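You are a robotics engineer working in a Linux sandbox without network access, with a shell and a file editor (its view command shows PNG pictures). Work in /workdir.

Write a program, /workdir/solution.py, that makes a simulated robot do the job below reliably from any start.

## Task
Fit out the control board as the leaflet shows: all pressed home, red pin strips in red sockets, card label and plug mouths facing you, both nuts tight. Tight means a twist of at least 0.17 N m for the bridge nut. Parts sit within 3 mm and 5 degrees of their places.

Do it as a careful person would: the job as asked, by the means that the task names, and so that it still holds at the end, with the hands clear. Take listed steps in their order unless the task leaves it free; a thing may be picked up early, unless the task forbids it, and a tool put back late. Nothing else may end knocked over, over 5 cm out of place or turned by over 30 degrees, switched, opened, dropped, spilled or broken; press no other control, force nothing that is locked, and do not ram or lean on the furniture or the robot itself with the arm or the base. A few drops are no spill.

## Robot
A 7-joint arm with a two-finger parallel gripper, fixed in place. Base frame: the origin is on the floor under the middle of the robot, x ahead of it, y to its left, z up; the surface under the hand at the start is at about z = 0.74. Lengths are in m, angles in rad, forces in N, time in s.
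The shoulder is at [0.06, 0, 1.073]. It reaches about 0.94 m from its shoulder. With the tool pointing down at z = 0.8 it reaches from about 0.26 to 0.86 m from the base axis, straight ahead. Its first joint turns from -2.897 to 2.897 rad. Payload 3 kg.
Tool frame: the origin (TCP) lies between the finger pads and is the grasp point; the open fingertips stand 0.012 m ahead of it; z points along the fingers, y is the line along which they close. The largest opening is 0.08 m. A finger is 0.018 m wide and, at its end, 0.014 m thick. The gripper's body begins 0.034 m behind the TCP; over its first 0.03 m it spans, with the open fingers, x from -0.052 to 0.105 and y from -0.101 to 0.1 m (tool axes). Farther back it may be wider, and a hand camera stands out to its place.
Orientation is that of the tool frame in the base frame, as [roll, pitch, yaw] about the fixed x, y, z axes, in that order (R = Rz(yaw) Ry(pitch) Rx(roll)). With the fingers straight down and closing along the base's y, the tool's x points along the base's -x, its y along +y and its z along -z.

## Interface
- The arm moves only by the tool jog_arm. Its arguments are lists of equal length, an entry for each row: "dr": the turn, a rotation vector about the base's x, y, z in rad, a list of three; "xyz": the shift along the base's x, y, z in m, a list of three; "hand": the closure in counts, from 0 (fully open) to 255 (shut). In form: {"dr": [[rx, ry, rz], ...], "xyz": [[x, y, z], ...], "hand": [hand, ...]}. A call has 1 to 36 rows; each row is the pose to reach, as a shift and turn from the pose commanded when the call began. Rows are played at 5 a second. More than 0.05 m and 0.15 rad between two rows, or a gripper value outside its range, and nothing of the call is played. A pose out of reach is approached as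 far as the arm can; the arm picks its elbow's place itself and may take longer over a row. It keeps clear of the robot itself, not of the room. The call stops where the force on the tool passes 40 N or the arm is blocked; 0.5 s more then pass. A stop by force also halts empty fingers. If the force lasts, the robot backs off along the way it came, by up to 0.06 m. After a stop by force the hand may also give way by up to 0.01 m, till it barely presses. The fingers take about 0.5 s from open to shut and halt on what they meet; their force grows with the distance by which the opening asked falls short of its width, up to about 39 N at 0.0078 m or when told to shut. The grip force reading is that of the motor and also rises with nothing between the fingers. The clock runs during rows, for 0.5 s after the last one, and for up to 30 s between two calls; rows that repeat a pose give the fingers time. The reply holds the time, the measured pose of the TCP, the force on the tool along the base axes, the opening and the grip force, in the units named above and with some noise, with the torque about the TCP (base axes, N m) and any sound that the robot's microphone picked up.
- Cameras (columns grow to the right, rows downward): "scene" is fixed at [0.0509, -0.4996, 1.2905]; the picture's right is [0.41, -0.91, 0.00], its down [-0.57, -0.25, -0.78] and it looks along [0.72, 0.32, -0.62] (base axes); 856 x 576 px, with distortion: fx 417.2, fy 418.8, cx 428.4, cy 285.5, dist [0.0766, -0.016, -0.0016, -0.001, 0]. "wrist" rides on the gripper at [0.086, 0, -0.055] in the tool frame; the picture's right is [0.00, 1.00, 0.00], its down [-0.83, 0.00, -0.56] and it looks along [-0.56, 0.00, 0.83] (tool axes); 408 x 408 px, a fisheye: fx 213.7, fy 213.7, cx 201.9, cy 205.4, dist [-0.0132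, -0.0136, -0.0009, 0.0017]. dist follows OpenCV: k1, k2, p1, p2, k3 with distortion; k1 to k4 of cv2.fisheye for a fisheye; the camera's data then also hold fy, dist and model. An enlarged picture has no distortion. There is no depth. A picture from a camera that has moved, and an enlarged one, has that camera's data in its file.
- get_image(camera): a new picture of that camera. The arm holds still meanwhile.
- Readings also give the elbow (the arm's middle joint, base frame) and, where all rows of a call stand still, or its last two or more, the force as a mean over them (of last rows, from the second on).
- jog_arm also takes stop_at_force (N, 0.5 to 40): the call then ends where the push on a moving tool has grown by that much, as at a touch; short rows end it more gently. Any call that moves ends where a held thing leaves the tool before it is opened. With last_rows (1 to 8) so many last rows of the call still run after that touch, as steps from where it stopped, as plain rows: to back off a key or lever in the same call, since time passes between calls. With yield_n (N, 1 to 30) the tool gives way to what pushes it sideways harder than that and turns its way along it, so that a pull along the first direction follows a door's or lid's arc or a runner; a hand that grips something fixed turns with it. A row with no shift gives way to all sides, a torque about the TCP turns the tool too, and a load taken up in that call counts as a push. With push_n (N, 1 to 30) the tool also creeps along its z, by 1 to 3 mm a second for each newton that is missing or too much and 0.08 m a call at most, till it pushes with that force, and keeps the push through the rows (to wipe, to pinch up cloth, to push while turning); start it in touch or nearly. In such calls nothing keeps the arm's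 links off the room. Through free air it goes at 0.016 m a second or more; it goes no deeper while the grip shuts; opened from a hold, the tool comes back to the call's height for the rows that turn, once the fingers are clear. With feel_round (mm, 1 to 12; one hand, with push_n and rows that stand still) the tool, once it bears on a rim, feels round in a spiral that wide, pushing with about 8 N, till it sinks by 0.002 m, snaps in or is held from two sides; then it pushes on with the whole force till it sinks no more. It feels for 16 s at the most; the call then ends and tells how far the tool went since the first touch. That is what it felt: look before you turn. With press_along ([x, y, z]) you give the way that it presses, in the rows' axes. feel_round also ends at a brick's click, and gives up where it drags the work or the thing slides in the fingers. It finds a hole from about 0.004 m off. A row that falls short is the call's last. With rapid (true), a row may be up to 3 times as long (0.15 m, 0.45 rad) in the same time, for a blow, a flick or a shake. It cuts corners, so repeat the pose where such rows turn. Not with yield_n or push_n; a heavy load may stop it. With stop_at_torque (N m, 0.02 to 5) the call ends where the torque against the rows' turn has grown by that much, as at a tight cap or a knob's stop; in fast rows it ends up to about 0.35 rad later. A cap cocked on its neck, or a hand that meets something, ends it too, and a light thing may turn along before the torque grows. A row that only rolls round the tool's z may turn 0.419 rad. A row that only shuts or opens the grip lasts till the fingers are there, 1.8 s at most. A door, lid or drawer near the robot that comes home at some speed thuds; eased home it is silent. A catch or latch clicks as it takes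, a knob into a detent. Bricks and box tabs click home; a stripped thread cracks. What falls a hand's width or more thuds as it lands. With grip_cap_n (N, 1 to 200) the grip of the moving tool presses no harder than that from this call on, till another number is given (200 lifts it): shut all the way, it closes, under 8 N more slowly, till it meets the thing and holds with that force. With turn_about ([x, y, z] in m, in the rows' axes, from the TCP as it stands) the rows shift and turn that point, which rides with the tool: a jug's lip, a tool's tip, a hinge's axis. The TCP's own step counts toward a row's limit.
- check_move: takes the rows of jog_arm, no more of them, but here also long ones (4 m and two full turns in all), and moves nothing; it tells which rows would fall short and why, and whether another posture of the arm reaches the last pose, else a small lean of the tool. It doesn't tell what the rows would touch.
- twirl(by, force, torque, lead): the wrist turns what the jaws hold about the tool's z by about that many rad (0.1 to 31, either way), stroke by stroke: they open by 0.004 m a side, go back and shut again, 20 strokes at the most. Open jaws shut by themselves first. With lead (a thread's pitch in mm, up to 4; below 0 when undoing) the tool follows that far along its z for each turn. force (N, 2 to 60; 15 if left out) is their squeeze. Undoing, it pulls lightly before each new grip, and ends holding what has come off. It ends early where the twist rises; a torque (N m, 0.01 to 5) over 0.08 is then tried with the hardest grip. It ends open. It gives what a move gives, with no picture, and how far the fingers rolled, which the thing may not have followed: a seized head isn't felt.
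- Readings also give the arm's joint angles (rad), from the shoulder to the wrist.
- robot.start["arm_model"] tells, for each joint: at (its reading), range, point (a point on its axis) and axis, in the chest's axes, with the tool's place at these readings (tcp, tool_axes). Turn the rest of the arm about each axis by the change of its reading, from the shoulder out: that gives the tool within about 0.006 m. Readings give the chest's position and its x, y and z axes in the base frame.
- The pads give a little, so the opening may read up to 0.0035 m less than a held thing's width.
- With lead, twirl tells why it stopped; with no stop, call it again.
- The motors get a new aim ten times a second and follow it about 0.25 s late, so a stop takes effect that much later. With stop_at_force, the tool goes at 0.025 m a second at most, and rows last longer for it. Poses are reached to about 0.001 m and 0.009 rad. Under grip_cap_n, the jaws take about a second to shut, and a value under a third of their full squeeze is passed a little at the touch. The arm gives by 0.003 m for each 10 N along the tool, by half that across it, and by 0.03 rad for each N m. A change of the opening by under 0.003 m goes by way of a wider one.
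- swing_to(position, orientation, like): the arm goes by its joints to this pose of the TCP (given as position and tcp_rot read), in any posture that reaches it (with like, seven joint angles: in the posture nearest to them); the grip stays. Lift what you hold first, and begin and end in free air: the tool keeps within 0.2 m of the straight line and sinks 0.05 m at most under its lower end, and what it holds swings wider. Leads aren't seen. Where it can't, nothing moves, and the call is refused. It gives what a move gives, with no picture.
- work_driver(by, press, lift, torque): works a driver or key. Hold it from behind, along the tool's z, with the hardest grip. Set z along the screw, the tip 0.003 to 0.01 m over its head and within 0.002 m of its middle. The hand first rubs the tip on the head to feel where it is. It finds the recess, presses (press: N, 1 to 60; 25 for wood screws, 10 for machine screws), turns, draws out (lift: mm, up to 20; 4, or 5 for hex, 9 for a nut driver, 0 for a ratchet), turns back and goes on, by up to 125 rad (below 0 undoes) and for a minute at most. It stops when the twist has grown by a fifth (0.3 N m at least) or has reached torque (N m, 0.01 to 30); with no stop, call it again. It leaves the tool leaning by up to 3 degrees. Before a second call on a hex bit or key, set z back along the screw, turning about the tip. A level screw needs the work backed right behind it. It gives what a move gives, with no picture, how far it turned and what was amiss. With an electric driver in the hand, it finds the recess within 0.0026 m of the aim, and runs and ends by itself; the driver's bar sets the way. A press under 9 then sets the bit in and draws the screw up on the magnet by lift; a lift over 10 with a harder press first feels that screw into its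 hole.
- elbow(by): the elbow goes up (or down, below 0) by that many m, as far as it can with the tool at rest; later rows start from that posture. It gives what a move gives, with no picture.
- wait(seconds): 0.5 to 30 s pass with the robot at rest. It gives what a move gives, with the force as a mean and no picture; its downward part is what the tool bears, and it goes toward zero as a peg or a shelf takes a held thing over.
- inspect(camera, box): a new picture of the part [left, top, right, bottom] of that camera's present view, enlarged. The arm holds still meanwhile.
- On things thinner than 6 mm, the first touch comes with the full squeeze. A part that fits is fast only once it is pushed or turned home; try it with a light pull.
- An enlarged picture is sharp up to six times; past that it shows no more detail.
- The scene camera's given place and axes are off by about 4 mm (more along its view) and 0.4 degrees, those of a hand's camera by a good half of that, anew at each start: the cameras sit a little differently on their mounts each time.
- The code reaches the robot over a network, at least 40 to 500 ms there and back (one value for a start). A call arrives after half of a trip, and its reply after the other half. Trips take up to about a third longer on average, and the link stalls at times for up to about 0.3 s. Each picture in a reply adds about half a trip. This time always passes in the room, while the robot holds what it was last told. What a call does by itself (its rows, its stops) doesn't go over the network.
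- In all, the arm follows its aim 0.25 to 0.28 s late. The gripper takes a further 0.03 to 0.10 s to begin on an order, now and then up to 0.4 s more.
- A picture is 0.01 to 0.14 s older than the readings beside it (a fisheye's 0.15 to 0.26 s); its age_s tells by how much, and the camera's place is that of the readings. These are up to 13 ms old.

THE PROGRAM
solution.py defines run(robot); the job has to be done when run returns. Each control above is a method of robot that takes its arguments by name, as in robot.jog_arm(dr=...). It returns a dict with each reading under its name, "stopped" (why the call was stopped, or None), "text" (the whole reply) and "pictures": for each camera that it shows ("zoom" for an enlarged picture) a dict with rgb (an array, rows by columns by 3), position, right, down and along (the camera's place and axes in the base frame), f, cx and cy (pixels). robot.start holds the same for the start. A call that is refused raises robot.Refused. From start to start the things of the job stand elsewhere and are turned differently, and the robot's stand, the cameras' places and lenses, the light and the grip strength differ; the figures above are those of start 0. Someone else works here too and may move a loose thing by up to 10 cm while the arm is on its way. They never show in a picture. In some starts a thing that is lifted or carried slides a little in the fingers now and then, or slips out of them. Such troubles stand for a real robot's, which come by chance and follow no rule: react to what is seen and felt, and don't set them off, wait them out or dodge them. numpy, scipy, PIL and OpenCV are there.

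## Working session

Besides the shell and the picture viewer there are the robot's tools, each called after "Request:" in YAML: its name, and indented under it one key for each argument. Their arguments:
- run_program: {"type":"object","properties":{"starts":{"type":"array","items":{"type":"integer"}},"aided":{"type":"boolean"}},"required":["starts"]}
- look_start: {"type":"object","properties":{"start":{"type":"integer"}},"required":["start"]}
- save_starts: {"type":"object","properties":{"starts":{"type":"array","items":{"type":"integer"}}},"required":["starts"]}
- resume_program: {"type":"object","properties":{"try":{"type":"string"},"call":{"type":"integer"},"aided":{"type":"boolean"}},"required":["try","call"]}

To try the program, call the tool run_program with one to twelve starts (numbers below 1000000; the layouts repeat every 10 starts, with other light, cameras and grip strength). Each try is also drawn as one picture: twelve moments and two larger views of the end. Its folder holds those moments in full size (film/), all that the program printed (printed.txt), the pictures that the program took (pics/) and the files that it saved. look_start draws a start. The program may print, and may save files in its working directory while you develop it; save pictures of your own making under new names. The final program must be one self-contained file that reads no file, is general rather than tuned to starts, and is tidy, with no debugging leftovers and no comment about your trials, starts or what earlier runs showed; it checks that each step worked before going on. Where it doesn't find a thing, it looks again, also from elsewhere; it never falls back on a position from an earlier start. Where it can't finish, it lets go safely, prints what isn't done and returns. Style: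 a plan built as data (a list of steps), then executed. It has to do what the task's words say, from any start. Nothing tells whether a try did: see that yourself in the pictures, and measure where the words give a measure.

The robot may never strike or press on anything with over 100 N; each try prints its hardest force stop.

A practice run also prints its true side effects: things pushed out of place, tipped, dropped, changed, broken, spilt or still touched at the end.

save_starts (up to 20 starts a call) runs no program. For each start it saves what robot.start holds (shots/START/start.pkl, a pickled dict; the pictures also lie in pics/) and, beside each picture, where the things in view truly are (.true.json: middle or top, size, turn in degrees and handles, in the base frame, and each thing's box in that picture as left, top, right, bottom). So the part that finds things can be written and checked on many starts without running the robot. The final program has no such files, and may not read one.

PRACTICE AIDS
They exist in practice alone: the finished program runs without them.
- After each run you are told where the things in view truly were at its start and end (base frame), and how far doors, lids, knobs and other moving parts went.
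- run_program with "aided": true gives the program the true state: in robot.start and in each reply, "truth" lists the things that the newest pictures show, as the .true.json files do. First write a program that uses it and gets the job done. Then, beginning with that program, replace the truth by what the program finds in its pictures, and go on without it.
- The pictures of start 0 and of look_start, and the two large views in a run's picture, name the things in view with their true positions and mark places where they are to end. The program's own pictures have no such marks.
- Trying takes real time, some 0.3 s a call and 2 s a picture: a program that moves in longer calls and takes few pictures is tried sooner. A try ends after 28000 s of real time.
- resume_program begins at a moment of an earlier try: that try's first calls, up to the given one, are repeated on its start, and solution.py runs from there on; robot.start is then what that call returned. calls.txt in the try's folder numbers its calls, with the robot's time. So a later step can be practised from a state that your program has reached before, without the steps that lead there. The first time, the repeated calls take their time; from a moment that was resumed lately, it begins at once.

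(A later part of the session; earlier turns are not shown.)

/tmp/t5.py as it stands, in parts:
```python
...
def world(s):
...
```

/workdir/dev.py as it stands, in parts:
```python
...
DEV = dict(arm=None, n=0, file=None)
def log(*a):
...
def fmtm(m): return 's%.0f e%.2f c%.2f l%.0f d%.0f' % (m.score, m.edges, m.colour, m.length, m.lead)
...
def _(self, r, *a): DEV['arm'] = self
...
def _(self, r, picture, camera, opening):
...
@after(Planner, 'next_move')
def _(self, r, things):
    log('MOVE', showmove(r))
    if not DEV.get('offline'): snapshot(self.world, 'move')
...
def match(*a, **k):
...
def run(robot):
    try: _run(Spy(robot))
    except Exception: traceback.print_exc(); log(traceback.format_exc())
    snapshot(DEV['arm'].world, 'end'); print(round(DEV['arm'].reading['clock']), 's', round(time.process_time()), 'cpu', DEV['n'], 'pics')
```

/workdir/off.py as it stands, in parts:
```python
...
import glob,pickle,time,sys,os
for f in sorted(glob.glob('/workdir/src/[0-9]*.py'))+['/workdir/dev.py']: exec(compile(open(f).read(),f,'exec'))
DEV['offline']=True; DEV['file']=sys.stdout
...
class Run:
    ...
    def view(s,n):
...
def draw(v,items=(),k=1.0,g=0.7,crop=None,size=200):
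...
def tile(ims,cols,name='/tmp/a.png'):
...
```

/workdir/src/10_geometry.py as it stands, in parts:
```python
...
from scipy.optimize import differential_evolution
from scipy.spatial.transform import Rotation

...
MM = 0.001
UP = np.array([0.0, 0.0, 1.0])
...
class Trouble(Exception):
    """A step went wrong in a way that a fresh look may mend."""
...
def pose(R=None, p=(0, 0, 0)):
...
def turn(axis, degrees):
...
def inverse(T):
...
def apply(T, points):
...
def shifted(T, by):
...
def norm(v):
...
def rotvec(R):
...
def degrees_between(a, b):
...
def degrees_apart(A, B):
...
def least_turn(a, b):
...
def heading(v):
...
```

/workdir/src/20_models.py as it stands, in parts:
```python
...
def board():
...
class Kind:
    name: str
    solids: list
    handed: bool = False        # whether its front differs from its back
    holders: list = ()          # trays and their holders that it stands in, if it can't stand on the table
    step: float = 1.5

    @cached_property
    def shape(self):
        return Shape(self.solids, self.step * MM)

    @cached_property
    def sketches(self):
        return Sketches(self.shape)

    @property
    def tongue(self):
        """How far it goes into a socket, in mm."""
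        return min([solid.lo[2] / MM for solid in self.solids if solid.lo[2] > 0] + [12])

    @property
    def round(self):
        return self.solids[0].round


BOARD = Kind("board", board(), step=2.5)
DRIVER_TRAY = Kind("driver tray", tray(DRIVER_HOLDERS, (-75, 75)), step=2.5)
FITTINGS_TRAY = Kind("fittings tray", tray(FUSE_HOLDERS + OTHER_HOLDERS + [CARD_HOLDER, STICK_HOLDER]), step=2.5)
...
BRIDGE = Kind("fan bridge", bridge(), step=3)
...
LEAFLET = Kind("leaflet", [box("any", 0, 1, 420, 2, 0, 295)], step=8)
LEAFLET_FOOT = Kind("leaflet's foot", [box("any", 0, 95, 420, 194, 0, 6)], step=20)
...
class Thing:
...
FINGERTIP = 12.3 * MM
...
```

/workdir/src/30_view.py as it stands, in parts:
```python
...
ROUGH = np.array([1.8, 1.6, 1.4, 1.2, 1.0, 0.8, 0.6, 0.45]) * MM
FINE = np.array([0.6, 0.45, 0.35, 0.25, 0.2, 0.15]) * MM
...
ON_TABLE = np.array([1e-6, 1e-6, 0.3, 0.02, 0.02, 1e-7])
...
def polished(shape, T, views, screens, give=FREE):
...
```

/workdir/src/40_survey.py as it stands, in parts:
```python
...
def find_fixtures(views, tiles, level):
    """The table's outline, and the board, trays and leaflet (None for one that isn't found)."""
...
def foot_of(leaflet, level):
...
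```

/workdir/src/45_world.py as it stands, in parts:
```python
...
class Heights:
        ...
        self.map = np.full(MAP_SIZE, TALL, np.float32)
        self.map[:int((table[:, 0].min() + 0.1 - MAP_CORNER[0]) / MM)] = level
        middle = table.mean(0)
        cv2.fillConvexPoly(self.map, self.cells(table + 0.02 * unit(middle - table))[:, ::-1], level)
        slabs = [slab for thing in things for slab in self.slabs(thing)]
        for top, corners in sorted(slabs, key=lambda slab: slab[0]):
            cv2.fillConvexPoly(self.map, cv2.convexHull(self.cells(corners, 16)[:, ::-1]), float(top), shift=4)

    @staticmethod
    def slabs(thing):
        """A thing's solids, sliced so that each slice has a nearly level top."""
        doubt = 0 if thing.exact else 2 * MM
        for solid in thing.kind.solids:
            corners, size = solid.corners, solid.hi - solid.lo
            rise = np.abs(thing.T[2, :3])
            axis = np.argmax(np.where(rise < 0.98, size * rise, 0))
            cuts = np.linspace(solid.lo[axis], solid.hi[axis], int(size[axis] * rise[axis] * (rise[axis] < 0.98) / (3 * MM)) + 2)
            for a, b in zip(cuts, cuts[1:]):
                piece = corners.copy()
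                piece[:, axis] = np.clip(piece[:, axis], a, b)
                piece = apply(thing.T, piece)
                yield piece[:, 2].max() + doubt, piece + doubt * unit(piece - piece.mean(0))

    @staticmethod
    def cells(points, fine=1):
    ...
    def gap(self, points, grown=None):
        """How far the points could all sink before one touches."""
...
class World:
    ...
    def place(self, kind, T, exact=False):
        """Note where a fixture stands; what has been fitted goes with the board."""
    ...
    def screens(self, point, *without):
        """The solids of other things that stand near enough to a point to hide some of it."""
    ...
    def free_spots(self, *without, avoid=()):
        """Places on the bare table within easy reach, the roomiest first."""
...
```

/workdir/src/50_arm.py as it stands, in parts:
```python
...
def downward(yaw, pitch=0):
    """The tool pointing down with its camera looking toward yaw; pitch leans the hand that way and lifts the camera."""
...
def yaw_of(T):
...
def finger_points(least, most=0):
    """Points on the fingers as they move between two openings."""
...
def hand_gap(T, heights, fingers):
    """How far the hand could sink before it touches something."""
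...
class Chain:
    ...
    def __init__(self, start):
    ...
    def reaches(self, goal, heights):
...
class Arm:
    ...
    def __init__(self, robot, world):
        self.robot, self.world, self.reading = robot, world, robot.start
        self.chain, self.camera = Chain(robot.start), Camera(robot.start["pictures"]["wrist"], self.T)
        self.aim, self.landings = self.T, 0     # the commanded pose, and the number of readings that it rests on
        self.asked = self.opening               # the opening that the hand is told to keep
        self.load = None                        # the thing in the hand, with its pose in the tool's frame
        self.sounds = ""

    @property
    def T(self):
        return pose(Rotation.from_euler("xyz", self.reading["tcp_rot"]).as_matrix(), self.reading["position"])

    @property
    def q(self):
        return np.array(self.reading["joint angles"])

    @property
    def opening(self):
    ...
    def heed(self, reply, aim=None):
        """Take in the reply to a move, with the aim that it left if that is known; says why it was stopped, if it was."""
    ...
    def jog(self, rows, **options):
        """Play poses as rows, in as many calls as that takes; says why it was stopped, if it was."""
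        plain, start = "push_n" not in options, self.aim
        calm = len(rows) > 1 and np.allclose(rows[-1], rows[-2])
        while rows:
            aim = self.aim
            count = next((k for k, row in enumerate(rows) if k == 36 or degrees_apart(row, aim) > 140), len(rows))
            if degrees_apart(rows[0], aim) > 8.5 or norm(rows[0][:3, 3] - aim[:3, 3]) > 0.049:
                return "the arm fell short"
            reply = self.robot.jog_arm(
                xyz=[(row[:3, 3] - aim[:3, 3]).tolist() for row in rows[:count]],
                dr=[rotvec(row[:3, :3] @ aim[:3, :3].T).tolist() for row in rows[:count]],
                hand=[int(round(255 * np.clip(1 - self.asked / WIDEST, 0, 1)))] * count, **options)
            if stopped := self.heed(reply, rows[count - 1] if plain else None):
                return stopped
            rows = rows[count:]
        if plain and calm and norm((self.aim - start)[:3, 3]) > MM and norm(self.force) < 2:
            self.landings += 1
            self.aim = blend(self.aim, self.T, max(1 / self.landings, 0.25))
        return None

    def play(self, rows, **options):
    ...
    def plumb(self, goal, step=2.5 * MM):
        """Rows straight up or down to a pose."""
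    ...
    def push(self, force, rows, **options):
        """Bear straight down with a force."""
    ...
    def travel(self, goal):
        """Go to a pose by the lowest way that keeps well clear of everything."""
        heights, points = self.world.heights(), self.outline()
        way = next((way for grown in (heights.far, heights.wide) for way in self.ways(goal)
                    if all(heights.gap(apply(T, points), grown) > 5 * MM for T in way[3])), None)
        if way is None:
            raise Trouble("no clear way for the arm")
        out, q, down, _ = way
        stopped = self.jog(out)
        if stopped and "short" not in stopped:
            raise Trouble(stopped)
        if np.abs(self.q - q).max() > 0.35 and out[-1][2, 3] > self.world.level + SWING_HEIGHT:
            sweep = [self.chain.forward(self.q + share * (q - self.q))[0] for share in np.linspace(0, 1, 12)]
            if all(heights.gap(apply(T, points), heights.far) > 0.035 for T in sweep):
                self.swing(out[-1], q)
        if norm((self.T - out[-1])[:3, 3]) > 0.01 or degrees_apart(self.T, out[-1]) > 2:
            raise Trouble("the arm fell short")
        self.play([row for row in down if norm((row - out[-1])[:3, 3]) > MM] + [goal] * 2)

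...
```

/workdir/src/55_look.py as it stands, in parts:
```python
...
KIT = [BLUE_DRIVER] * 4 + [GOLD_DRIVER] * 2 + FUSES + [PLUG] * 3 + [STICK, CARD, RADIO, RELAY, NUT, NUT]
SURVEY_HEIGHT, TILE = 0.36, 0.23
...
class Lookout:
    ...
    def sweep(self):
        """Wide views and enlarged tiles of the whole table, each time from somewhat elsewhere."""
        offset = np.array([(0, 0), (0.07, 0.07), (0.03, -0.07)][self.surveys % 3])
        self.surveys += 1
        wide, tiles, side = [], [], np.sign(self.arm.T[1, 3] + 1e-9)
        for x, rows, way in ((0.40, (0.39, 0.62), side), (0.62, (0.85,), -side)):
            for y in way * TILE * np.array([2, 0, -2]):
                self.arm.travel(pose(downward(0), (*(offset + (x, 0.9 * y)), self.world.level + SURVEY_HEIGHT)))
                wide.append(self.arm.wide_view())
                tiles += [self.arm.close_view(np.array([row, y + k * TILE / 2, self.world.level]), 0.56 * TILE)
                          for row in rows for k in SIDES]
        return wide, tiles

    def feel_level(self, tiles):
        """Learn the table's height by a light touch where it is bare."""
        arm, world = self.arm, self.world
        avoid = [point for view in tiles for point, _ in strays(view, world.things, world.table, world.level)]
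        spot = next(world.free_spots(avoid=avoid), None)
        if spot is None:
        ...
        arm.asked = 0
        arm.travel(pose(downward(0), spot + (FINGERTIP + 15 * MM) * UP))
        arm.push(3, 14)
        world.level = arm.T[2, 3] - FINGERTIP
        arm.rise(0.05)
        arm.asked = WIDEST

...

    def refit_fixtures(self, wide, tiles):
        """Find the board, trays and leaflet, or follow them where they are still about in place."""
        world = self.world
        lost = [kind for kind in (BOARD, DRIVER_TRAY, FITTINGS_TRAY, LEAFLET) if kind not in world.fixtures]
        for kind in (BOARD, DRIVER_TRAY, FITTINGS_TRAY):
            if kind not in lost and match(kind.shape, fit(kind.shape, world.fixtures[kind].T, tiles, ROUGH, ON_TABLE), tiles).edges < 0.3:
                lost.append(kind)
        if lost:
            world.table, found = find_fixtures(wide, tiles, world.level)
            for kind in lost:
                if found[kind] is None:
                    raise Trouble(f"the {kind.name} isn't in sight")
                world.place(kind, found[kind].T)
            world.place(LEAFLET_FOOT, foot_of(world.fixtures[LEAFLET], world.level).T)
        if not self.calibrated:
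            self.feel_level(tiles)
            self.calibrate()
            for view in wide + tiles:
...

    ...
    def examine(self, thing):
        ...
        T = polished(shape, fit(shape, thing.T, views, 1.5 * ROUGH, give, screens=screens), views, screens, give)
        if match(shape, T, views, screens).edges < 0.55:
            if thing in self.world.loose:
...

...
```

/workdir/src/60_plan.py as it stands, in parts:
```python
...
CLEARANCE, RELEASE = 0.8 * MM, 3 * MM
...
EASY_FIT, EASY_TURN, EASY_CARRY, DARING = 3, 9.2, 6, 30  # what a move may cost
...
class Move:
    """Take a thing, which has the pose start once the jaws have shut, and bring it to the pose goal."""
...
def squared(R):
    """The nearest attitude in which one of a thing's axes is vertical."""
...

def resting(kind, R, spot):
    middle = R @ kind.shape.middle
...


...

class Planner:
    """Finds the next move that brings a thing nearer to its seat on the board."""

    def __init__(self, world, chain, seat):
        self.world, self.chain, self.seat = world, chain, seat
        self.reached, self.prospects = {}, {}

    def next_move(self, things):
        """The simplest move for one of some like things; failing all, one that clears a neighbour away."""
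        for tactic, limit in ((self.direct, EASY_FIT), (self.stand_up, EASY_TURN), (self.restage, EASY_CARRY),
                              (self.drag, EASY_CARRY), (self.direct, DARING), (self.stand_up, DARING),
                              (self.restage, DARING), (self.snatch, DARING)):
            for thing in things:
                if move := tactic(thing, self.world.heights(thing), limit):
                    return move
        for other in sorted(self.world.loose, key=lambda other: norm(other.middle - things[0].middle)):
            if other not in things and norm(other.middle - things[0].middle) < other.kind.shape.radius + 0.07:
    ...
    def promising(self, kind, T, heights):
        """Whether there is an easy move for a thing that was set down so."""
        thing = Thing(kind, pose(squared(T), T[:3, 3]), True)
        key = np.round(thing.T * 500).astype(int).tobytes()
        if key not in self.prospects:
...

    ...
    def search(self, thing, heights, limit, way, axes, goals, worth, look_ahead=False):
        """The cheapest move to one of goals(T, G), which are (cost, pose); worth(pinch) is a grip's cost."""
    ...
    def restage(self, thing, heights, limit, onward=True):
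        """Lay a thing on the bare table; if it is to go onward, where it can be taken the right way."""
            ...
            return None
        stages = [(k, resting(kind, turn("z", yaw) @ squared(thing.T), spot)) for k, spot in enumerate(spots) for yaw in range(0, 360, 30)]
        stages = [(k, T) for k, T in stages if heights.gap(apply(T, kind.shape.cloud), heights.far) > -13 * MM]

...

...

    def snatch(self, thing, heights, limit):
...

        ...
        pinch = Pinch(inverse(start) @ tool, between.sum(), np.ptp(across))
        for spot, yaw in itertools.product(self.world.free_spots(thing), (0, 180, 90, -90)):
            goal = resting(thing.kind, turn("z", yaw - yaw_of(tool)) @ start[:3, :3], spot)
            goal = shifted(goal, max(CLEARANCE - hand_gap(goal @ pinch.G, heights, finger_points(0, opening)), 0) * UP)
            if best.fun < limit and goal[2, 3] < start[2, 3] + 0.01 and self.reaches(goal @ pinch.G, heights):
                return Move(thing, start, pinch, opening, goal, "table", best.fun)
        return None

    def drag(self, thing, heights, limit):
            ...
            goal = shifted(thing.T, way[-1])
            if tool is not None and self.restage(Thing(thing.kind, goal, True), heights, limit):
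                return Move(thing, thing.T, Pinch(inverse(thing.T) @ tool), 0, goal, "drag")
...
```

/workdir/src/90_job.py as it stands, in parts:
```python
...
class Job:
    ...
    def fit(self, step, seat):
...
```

```bash
cd /workdir; cat > /tmp/e1.py <<'E'
import sys; sys.path.insert(0,'/workdir')
from off import *
import re
ims=[]
for name in ('028_start1','028_start2'):
    R=Run(name); W=R.world
    L=[l for l in open(R.dir+'/log.txt') if 'FITTED' in l]
    for l,t in zip(L,list(W.fitted)):
        n=int(re.search(r' p(\d+) ',l).group(1)); v=R.view(n)
        k=W.fitted.index(t); later=W.fitted[k:]
        sc=W.screens(t.middle,*later,*W.loose)
        out=[]
        for give in ([.1,.1,.01,.0005,.0005,.003],[.1,.1,.01,1e-4,1e-4,.003]):
            T=polished(t.kind.shape,t.T,[v],sc,np.array(give)); m=match(t.kind.shape,T,[v],sc)
            D=inverse(t.T)@T; out.append('%s %s'%(np.round(D[:3,3]*1000,1),np.round(np.degrees(rotvec(D[:3,:3])),1)))
        print(t.kind.name,fmtm(m),*out,l.split('tilt')[1].strip())
        ims.append(draw(v,[(t.kind.shape,T)],crop=(t.middle,0.025),size=260))
tile(ims[:12],4)
E
python /tmp/e1.py
```

```text
blue driver s136 e0.93 c0.73 l222 dinf [ 0.2 -0.4 -0.5] [-0.2  0.4 -0.7] [-0.  -0.3 -0.2] [-0.2  0.4 -0.6] 0/0 z[14. 36.]
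blue driver s163 e0.95 c0.82 l239 dinf [ 0.1 -0.1 -0.5] [-0.1  1.8 -0.7] [-0.3 -0.1 -0.5] [-0.1  2.9 -0.9] 1/0 z[14. 36.]
blue driver s193 e0.96 c0.94 l263 dinf [ 0.4 -0.4  0.3] [ 1.1 -0.  -1.1] [ 0.1 -0.3  0.1] [ 1.2  0.1 -1.3] 0/0 z[14. 36.]
blue driver s168 e0.97 c0.81 l242 dinf [-0.1  0.  -0.4] [-0.4  1.3 -0.3] [-0.2  0.  -0.3] [-0.3  1.3 -0.3] 1/0 z[14. 36.]
gold driver s194 e0.95 c0.79 l310 dinf [-14.4  -0.4   9.2] [-0.5 14.9  2.2] [ 0.1 -0.1  0.4] [-3.   0.1  0.5] 4/0 z[14. 37.]
blue driver s204 e0.95 c1.00 l276 dinf [ 0.2 -0.9  0.1] [-1.7 -0.4  1.9] [ 0.1 -0.9 -0.1] [-1.7 -0.5  1.9] 0/0 z[14. 36.]
blue driver s206 e0.95 c0.98 l284 dinf [ 0.2 -0.7  0.5] [-1.8  0.2  1.7] [ 0.1 -0.7  0.4] [-1.8  0.2  1.7] 1/0 z[14. 36.]
blue driver s171 e0.95 c0.85 l250 dinf [0.3 0.  0.2] [-0.  -0.3 -0.6] [0.1 0.  0.4] [-0.  -0.2 -0.6] 1/0 z[14. 36.]
blue driver s154 e0.96 c0.75 l239 dinf [ 0.2 -0.  -0.3] [-0.5 -0.4 -0.5] [ 0.1 -0.  -0.2] [-0.5 -0.4 -0.5] 1/0 z[14. 36.]
gold driver s111 e0.94 c0.41 l250 dinf [-0.8 -0.1  1. ] [-0.1 -0.1 -0.2] [ 0.  -0.1  0.3] [-0.2 -0.4 -0.2] 1/0 z[14. 36.]
gold driver s149 e0.94 c0.70 l250 dinf [ 0.  -0.2  0.2] [-0.3 -0.2 -0.2] [ 0.1 -0.2  0.2] [-0.3 -0.3 -0.2] 1/0 z[14. 36.]
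red fuse s54 e0.91 c0.87 l75 dinf [-0.5 -0.7  0.9] [0.4 0.6 0. ] [0.  0.9 1.3] [ 5.5 -0.3  0.3] 0/0 z[14. 33.]
blue fuse s46 e0.95 c0.82 l57 dinf [-0.4 -0.3  0.5] [0.4 0.7 0. ] [-0.1 -0.1  0.8] [ 1.   0.5 -0.1] 0/0 z[14. 33.]
yellow fuse s49 e0.95 c0.87 l58 dinf [-1.1 -0.3  0.1] [0.5 1.  0. ] [-0.1 -0.2  0.9] [ 0.9  0.3 -0.1] 0/0 z[14. 33.]
plug s120 e0.96 c0.96 l101 dinf [-0.1 -3.  -0.2] [-5.5  1.6  2.8] [-0.4 -0.3  0. ] [1.8 1.8 0.8] 0/0 z[13. 36.]
plug s141 e0.98 c0.93 l146 dinf [ 2.  -1.3  2.6] [-1.7  0.9  1.3] [-0.1 -1.3  1.1] [-1.7  2.4  1.9] 0/0 z[13. 36.]
plug s141 e0.99 c0.93 l146 dinf [ 2.  -1.6  2.2] [-2.6  0.8 -0.4] [ 0.  -1.2  0.9] [-1.5  2.5  1.4] 0/0 z[13. 36.]
memory stick s86 e0.98 c0.84 l84 dinf [ 1.2 -0.1 -1.8] [ 1.3  3.1 -0.2] [-0.3  0.1  0.7] [1.6 1.1 0.5] 1/0 z[14. 36.]
memory card s86 e0.99 c0.47 l162 dinf [-0.1 -0.3 -1.3] [-0.2  0.8  0.1] [-0.2 -0.3 -1.2] [-0.1  0.9  0.1] 1/0 z[14. 36.]
radio module s123 e0.92 c0.72 l175 dinf [ 2.9 -0.2 -2.2] [ 0.5  0.1 -0.1] [ 0.7 -0.3 -0.3] [ 0.4  1.5 -0.2] 1/0 z[14. 31.]
relay s110 e0.96 c0.76 l95 dinf [-0.4 -0.5  0.7] [-0.5  1.9 -0.2] [-0.5 -0.4  0.8] [-0.2  1.9  0. ] 0/0 z[13. 43.]
fan bridge s716 e0.85 c0.68 l523 dinf [-0.1 -0.4  0.7] [-0.1  0.2  0.4] [-0.1 -0.4  0.7] [-0.1  0.2  0.4] 0/0 z[43. 57.]
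```

View /tmp/a.png

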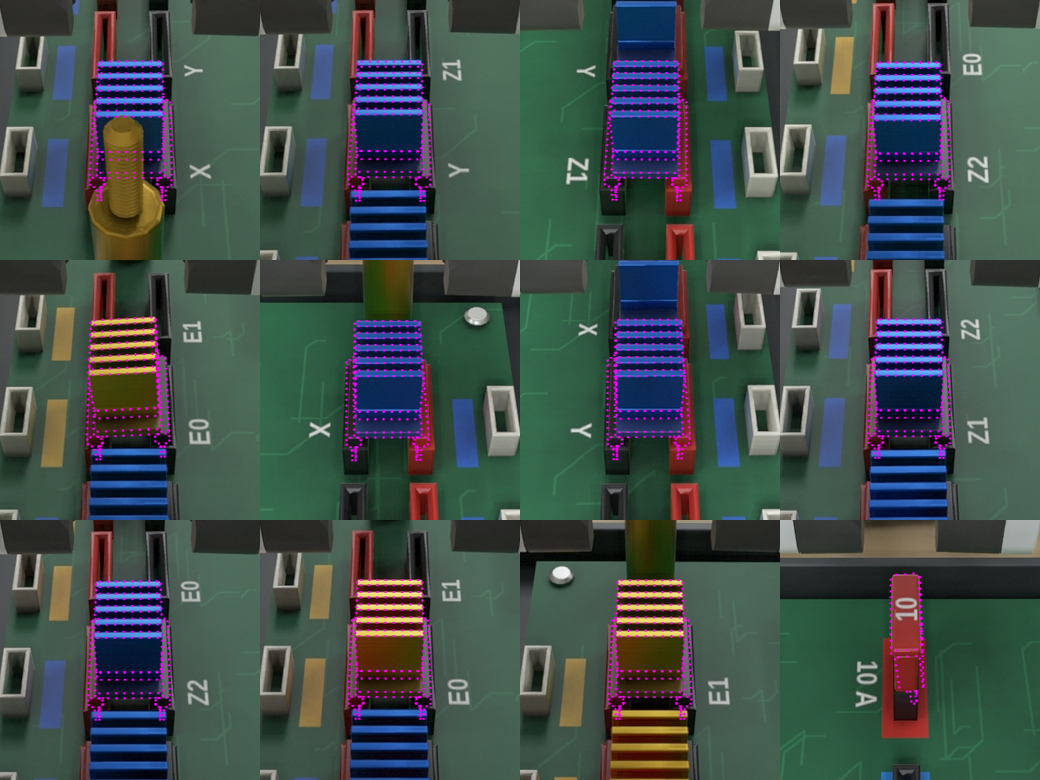

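```bash
cd /workdir
python - <<'E'
import re
def sub(path, old, new, count=1):
    s=open(path).read(); assert old in s, (path, old); open(path,'w').write(s.replace(old,new,count))
# arm: falling short
sub('src/50_arm.py','''            if stopped := self.heed(reply, rows[count - 1] if plain else None):
                return stopped
''','''            if stopped := self.heed(reply, rows[count - 1] if plain else None):
                return stopped
            if norm((self.T - self.aim)[:3, 3]) > 6 * MM + 0.4 * MM * norm(self.force) or degrees_apart(self.T, self.aim) > 3:
                self.heed(dict(reply, heard=""))
                return "the arm fell short"
''')
sub('src/50_arm.py','''        if norm((self.T - out[-1])[:3, 3]) > 0.01 or degrees_apart(self.T, out[-1]) > 2:
            raise Trouble("the arm fell short")
''','''        if norm((self.T - out[-1])[:3, 3]) > 0.015 or degrees_apart(self.T, out[-1]) > 3:
            raise Trouble("the arm fell short")
''')
# sweep within reach
sub('src/55_look.py','''                self.arm.travel(pose(downward(0), (*(offset + (x, 0.9 * y)), self.world.level + SURVEY_HEIGHT)))
''','''                stop = offset + (x, 0.9 * y)
                self.arm.travel(pose(downward(0), (*(stop * min(0.745 / norm(stop), 1)), self.world.level + SURVEY_HEIGHT)))
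''')
sub('src/55_look.py','''        arm.travel(pose(downward(0), spot + (FINGERTIP + 15 * MM) * UP))
        arm.push(3, 14)
        world.level = arm.T[2, 3] - FINGERTIP
''','''        arm.travel(pose(downward(0), spot + (FINGERTIP + 12 * MM) * UP))
        if not arm.jog(arm.plumb(shifted(arm.aim, -25 * MM * UP), MM), stop_at_force=3):
            raise Trouble("the table isn't where it seems to be")
        arm.play(arm.plumb(shifted(arm.aim, -2 * MM * UP), 0.7 * MM))
        world.level = arm.T[2, 3] - FINGERTIP
''')
sub('src/55_look.py','''        lost = [kind for kind in (BOARD, DRIVER_TRAY, FITTINGS_TRAY, LEAFLET) if kind not in world.fixtures]
        for kind in (BOARD, DRIVER_TRAY, FITTINGS_TRAY):
            if kind not in lost and match(kind.shape, fit(kind.shape, world.fixtures[kind].T, tiles, ROUGH, ON_TABLE), tiles).edges < 0.3:
                lost.append(kind)
        if lost:
            world.table, found = find_fixtures(wide, tiles, world.level)
            for kind in lost:
                if found[kind] is None:
                    raise Trouble(f"the {kind.name} isn't in sight")
                world.place(kind, found[kind].T)
            world.place(LEAFLET_FOOT, foot_of(world.fixtures[LEAFLET], world.level).T)
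''','''        world.table, found = find_fixtures(wide, tiles, world.level)
        for kind, seen in found.items():
            known = world.fixtures.get(kind)
            if not seen and not known:
                raise Trouble(f"the {kind.name} isn't in sight")
            if seen and (not known or self.has_moved(known, seen.T, tiles)):
                world.place(kind, seen.T)
        world.place(LEAFLET_FOOT, foot_of(world.fixtures[LEAFLET], world.level).T)
''')
sub('src/55_look.py','''    def refit_fixtures(self''','''    @staticmethod
    def has_moved(fixture, T, tiles):
        """Whether a fixture is rather at a new pose than at its old one."""
        shape = fixture.kind.shape
        if norm(apply(T, shape.corners) - apply(fixture.T, shape.corners)).max() < 2.5 * MM:
            return False
        return match(shape, T, tiles).score > match(shape, fit(shape, fixture.T, tiles, FINE[:3], ON_TABLE), tiles).score

    def refit_fixtures(self''')
sub('src/55_look.py','''        if match(shape, T, views, screens).edges < 0.55:''','''        if match(shape, T, views, screens).edges < 0.68:''')
# planner
sub('src/20_models.py','''    @property
    def tongue(self):''','''    @cached_property
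    def downs(self):
        """The directions, in its own frame, that can point down when it lies still on a table."""
        planes = ConvexHull(self.shape.corners - self.shape.middle).equations
        feet = -planes[:, :3] * planes[:, 3:]
        return planes[(feet @ planes[:, :3].T + planes[:, 3] < 1e-9).all(1), :3]

    @property
    def tongue(self):''')
sub('src/10_geometry.py','from scipy.spatial.transform','from scipy.spatial import ConvexHull\nfrom scipy.spatial.transform')
sub('src/60_plan.py','''def resting(kind''','''def settled(kind, R):
    """The nearest attitude in which a kind lies still on a table."""
    downs = kind.downs @ R[:3, :3].T
    return least_turn(downs[downs[:, 2].argmin()], -UP) @ R[:3, :3]


def resting(kind''')
sub('src/60_plan.py','''    def __init__(self, world, chain, seat):
        self.world, self.chain, self.seat = world, chain, seat
        self.reached, self.prospects = {}, {}

    def next_move(self, things):
        """The simplest move for one of some like things; failing all, one that clears a neighbour away."""
        for tactic, limit in ((self.direct, EASY_FIT), (self.stand_up, EASY_TURN), (self.restage, EASY_CARRY),
                              (self.drag, EASY_CARRY), (self.direct, DARING), (self.stand_up, DARING),
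                              (self.restage, DARING), (self.snatch, DARING)):
            for thing in things:
                if move := tactic(thing, self.world.heights(thing), limit):
                    return move
''','''    def __init__(self, world, chain):
        self.world, self.chain = world, chain
        self.seat, self.reached, self.prospects, self.chosen = None, {}, {}, []

    def next_move(self, things, seat):
        """The simplest move for one of some like things; failing all, one that clears a neighbour away.

        A tactic that was chosen three times in a row comes last.
        """
        self.seat, self.reached, self.prospects = seat, {}, {}
        tactics = [(self.direct, EASY_FIT), (self.stand_up, EASY_TURN), (self.restage, EASY_CARRY), (self.drag, EASY_CARRY),
                   (self.direct, DARING), (self.stand_up, DARING), (self.restage, DARING), (self.snatch, DARING)]
        for tactic, limit in sorted(tactics, key=lambda tactic: self.chosen[-3:] == [tactic] * 3):
            for thing in things:
                if move := tactic(thing, self.world.heights(thing), limit):
                    self.chosen.append((tactic, limit))
                    return move
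''')
sub('src/60_plan.py','''        thing = Thing(kind, pose(squared(T), T[:3, 3]), True)
        key = np.round(thing.T * 500)''','''        thing = Thing(kind, pose(settled(kind, T), T[:3, 3]), True)
        key = np.round(thing.T * 500)''')
sub('src/60_plan.py','''turn("z", yaw) @ squared(thing.T), spot))''','''turn("z", yaw) @ settled(kind, thing.T), spot))''')
sub('src/60_plan.py','''        for spot, yaw in itertools.product(self.world.free_spots(thing), (0, 180, 90, -90)):
            goal = resting(thing.kind, turn("z", yaw - yaw_of(tool)) @ start[:3, :3], spot)
            goal = shifted(goal, max(CLEARANCE - hand_gap(goal @ pinch.G, heights, finger_points(0, opening)), 0) * UP)
            if best.fun < limit and goal[2, 3] < start[2, 3] + 0.01 and self.reaches(goal @ pinch.G, heights):
                return Move(thing, start, pinch, opening, goal, "table", best.fun)
        return None
''','''        goal = spare_place(self.world, self.chain, thing, start, pinch.G, opening) if best.fun < limit else None
        return None if goal is None else Move(thing, start, pinch, opening, goal, "table", best.fun)
''')
sub('src/60_plan.py','''class Planner:''','''def spare_place(world, chain, thing, start, G, opening):
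    """A pose on the bare table for a thing that was taken up from the pose start, with the tool at G in its frame."""
    heights = world.heights(thing)
    for spot, yaw in itertools.product(world.free_spots(thing), (0, 180, 90, -90)):
        goal = resting(thing.kind, turn("z", yaw - yaw_of(start @ G)) @ start[:3, :3], spot)
        lift = max(CLEARANCE - hand_gap(goal @ G, heights, finger_points(0, opening)), 0)
        clear = heights.gap(apply(goal, thing.kind.shape.cloud), heights.wide) > -2 * MM
        if clear and lift < 8 * MM and chain.reaches(goal @ G, heights):
            return shifted(goal, lift * UP)
    return None


class Planner:''')
sub('src/60_plan.py','''self.restage(Thing(thing.kind, goal, True), heights, limit):''','''self.restage(Thing(thing.kind, goal, True), heights, limit - 0.5):''')
sub('dev.py','''def _(self, r, things):
    log('MOVE\'''','''def _(self, r, things, seat):
    log('MOVE\'''')
sub('dev.py',"print(round(DEV['arm'].reading['clock']), 's',","import resource; print(resource.getrusage(0).ru_maxrss // 1024, 'MB', round(DEV['arm'].reading['clock']), 's',")
E
python - <<'E'
import sys; sys.path.insert(0,'/workdir')
import os; os.chdir('/workdir')
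from off import *
for k in set(KIT)|{BRIDGE}:
    d=np.unique(np.round(k.downs,2),axis=0); print(k.name,len(d),[ (round(degrees_between(x,-UP)), round(heading(x))) for x in d][:14])
E
cat /tmp/p1.py
```

```text
yellow fuse 6 [(88, 180), (88, -90), (0, -180), (180, 0), (88, 90), (88, 0)]
memory stick 6 [(90, -180), (90, -90), (0, -180), (180, -180), (90, 90), (90, 0)]
blue driver 6 [(105, -180), (97, -90), (0, -180), (180, -180), (97, 90), (105, 0)]
plug 7 [(90, -180), (88, -90), (90, -90), (0, -180), (180, -180), (90, 90), (90, 0)]
relay 6 [(90, -180), (90, -90), (0, -180), (180, -180), (90, 90), (90, 0)]
nut 14 [(90, -165), (90, 165), (90, -135), (90, 135), (90, -105), (90, 105), (0, 0), (180, 180), (90, -75), (90, 75), (90, -45), (90, 45), (90, -15), (90, 15)]
red fuse 6 [(88, 180), (88, -90), (0, -180), (180, 0), (88, 90), (88, 0)]
radio module 10 [(67, -180), (124, 180), (90, -90), (113, -90), (0, 0), (180, -180), (113, 90), (90, 90), (124, 0), (67, 0)]
blue fuse 6 [(88, 180), (88, -90), (0, -180), (180, 0), (88, 90), (88, 0)]
gold driver 6 [(105, -180), (97, -90), (0, -180), (180, -180), (97, 90), (105, 0)]
fan bridge 4 [(102, -90), (0, -180), (180, -180), (102, 90)]
memory card 6 [(90, -180), (90, -90), (0, -180), (180, -180), (90, 90), (90, 0)]
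exec(open('/workdir/off.py').read())
def show(m): 
    W0=m.start@m.pinch.G; W1=m.goal@m.pinch.G; p=lambda W:np.degrees(np.arcsin(W[2,0]))
    if m.way=='drag': return 'drag%s'%np.round((m.goal-m.start)[:2,3]*1000)
    sk=degrees_apart(m.start,m.thing.T); sd=norm(apply(m.start,m.thing.kind.shape.middle)-m.thing.middle)*1000
    return '%s[%s p%.0f>%.0f a%.0f c%.1f%s]'%(m.way[:3],'xyz'[np.abs(m.pinch.G[:3,1]).argmax()],p(W0),p(W1),m.pinch.area,m.cost,' skew%.0f side%.0f'%(sk,sd) if sd>1 or(sk>10 and not m.thing.kind.round) else '')
for s in map(int,sys.argv[1:]):
    r=Run('02[01]_start%d'%s); W=r.world; t0=time.process_time(); out=[]
    for st in PLAN:
        S=W.fixtures[BOARD].T@pose(p=np.array([st.x,st.y,st.home])*MM); line=[]; t1=time.process_time()
        for it in range(5):
            things=[t for t in W.loose if t.kind is st.kind]
            m=things and Planner(W,r.chain,S).next_move(things)
            if not m:
                line.append('NONE '+' '.join(fmt(t.T) for t in things))
                if things: W.loose.remove(things[0])
                break
            k=m.thing.kind; W.loose.remove(m.thing)
            if m.way!='socket' or m.cost>2.5: line.append(('' if k is st.kind else k.name)+show(m))
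            if m.way=='socket': W.fitted.append(Thing(k,m.goal,True)); break
            T=m.goal; R=squared(T); W.loose.append(Thing(k,T if m.way=='drag' else pose(R,T[:3,3]) if m.way=='holder' else resting(k,R,np.r_[apply(T,k.shape.middle)[:2],W.level]),True))
        if line: out.append(st.kind.name[:6]+':'+' '.join(line)+' %.0fs'%(time.process_time()-t1))
    print(s,'%.0fs'%(time.process_time()-t0),*[o for o in out if len(o)>45 or 'NONE' in o or 'skew' in o],sep='\n   ',flush=True)
```

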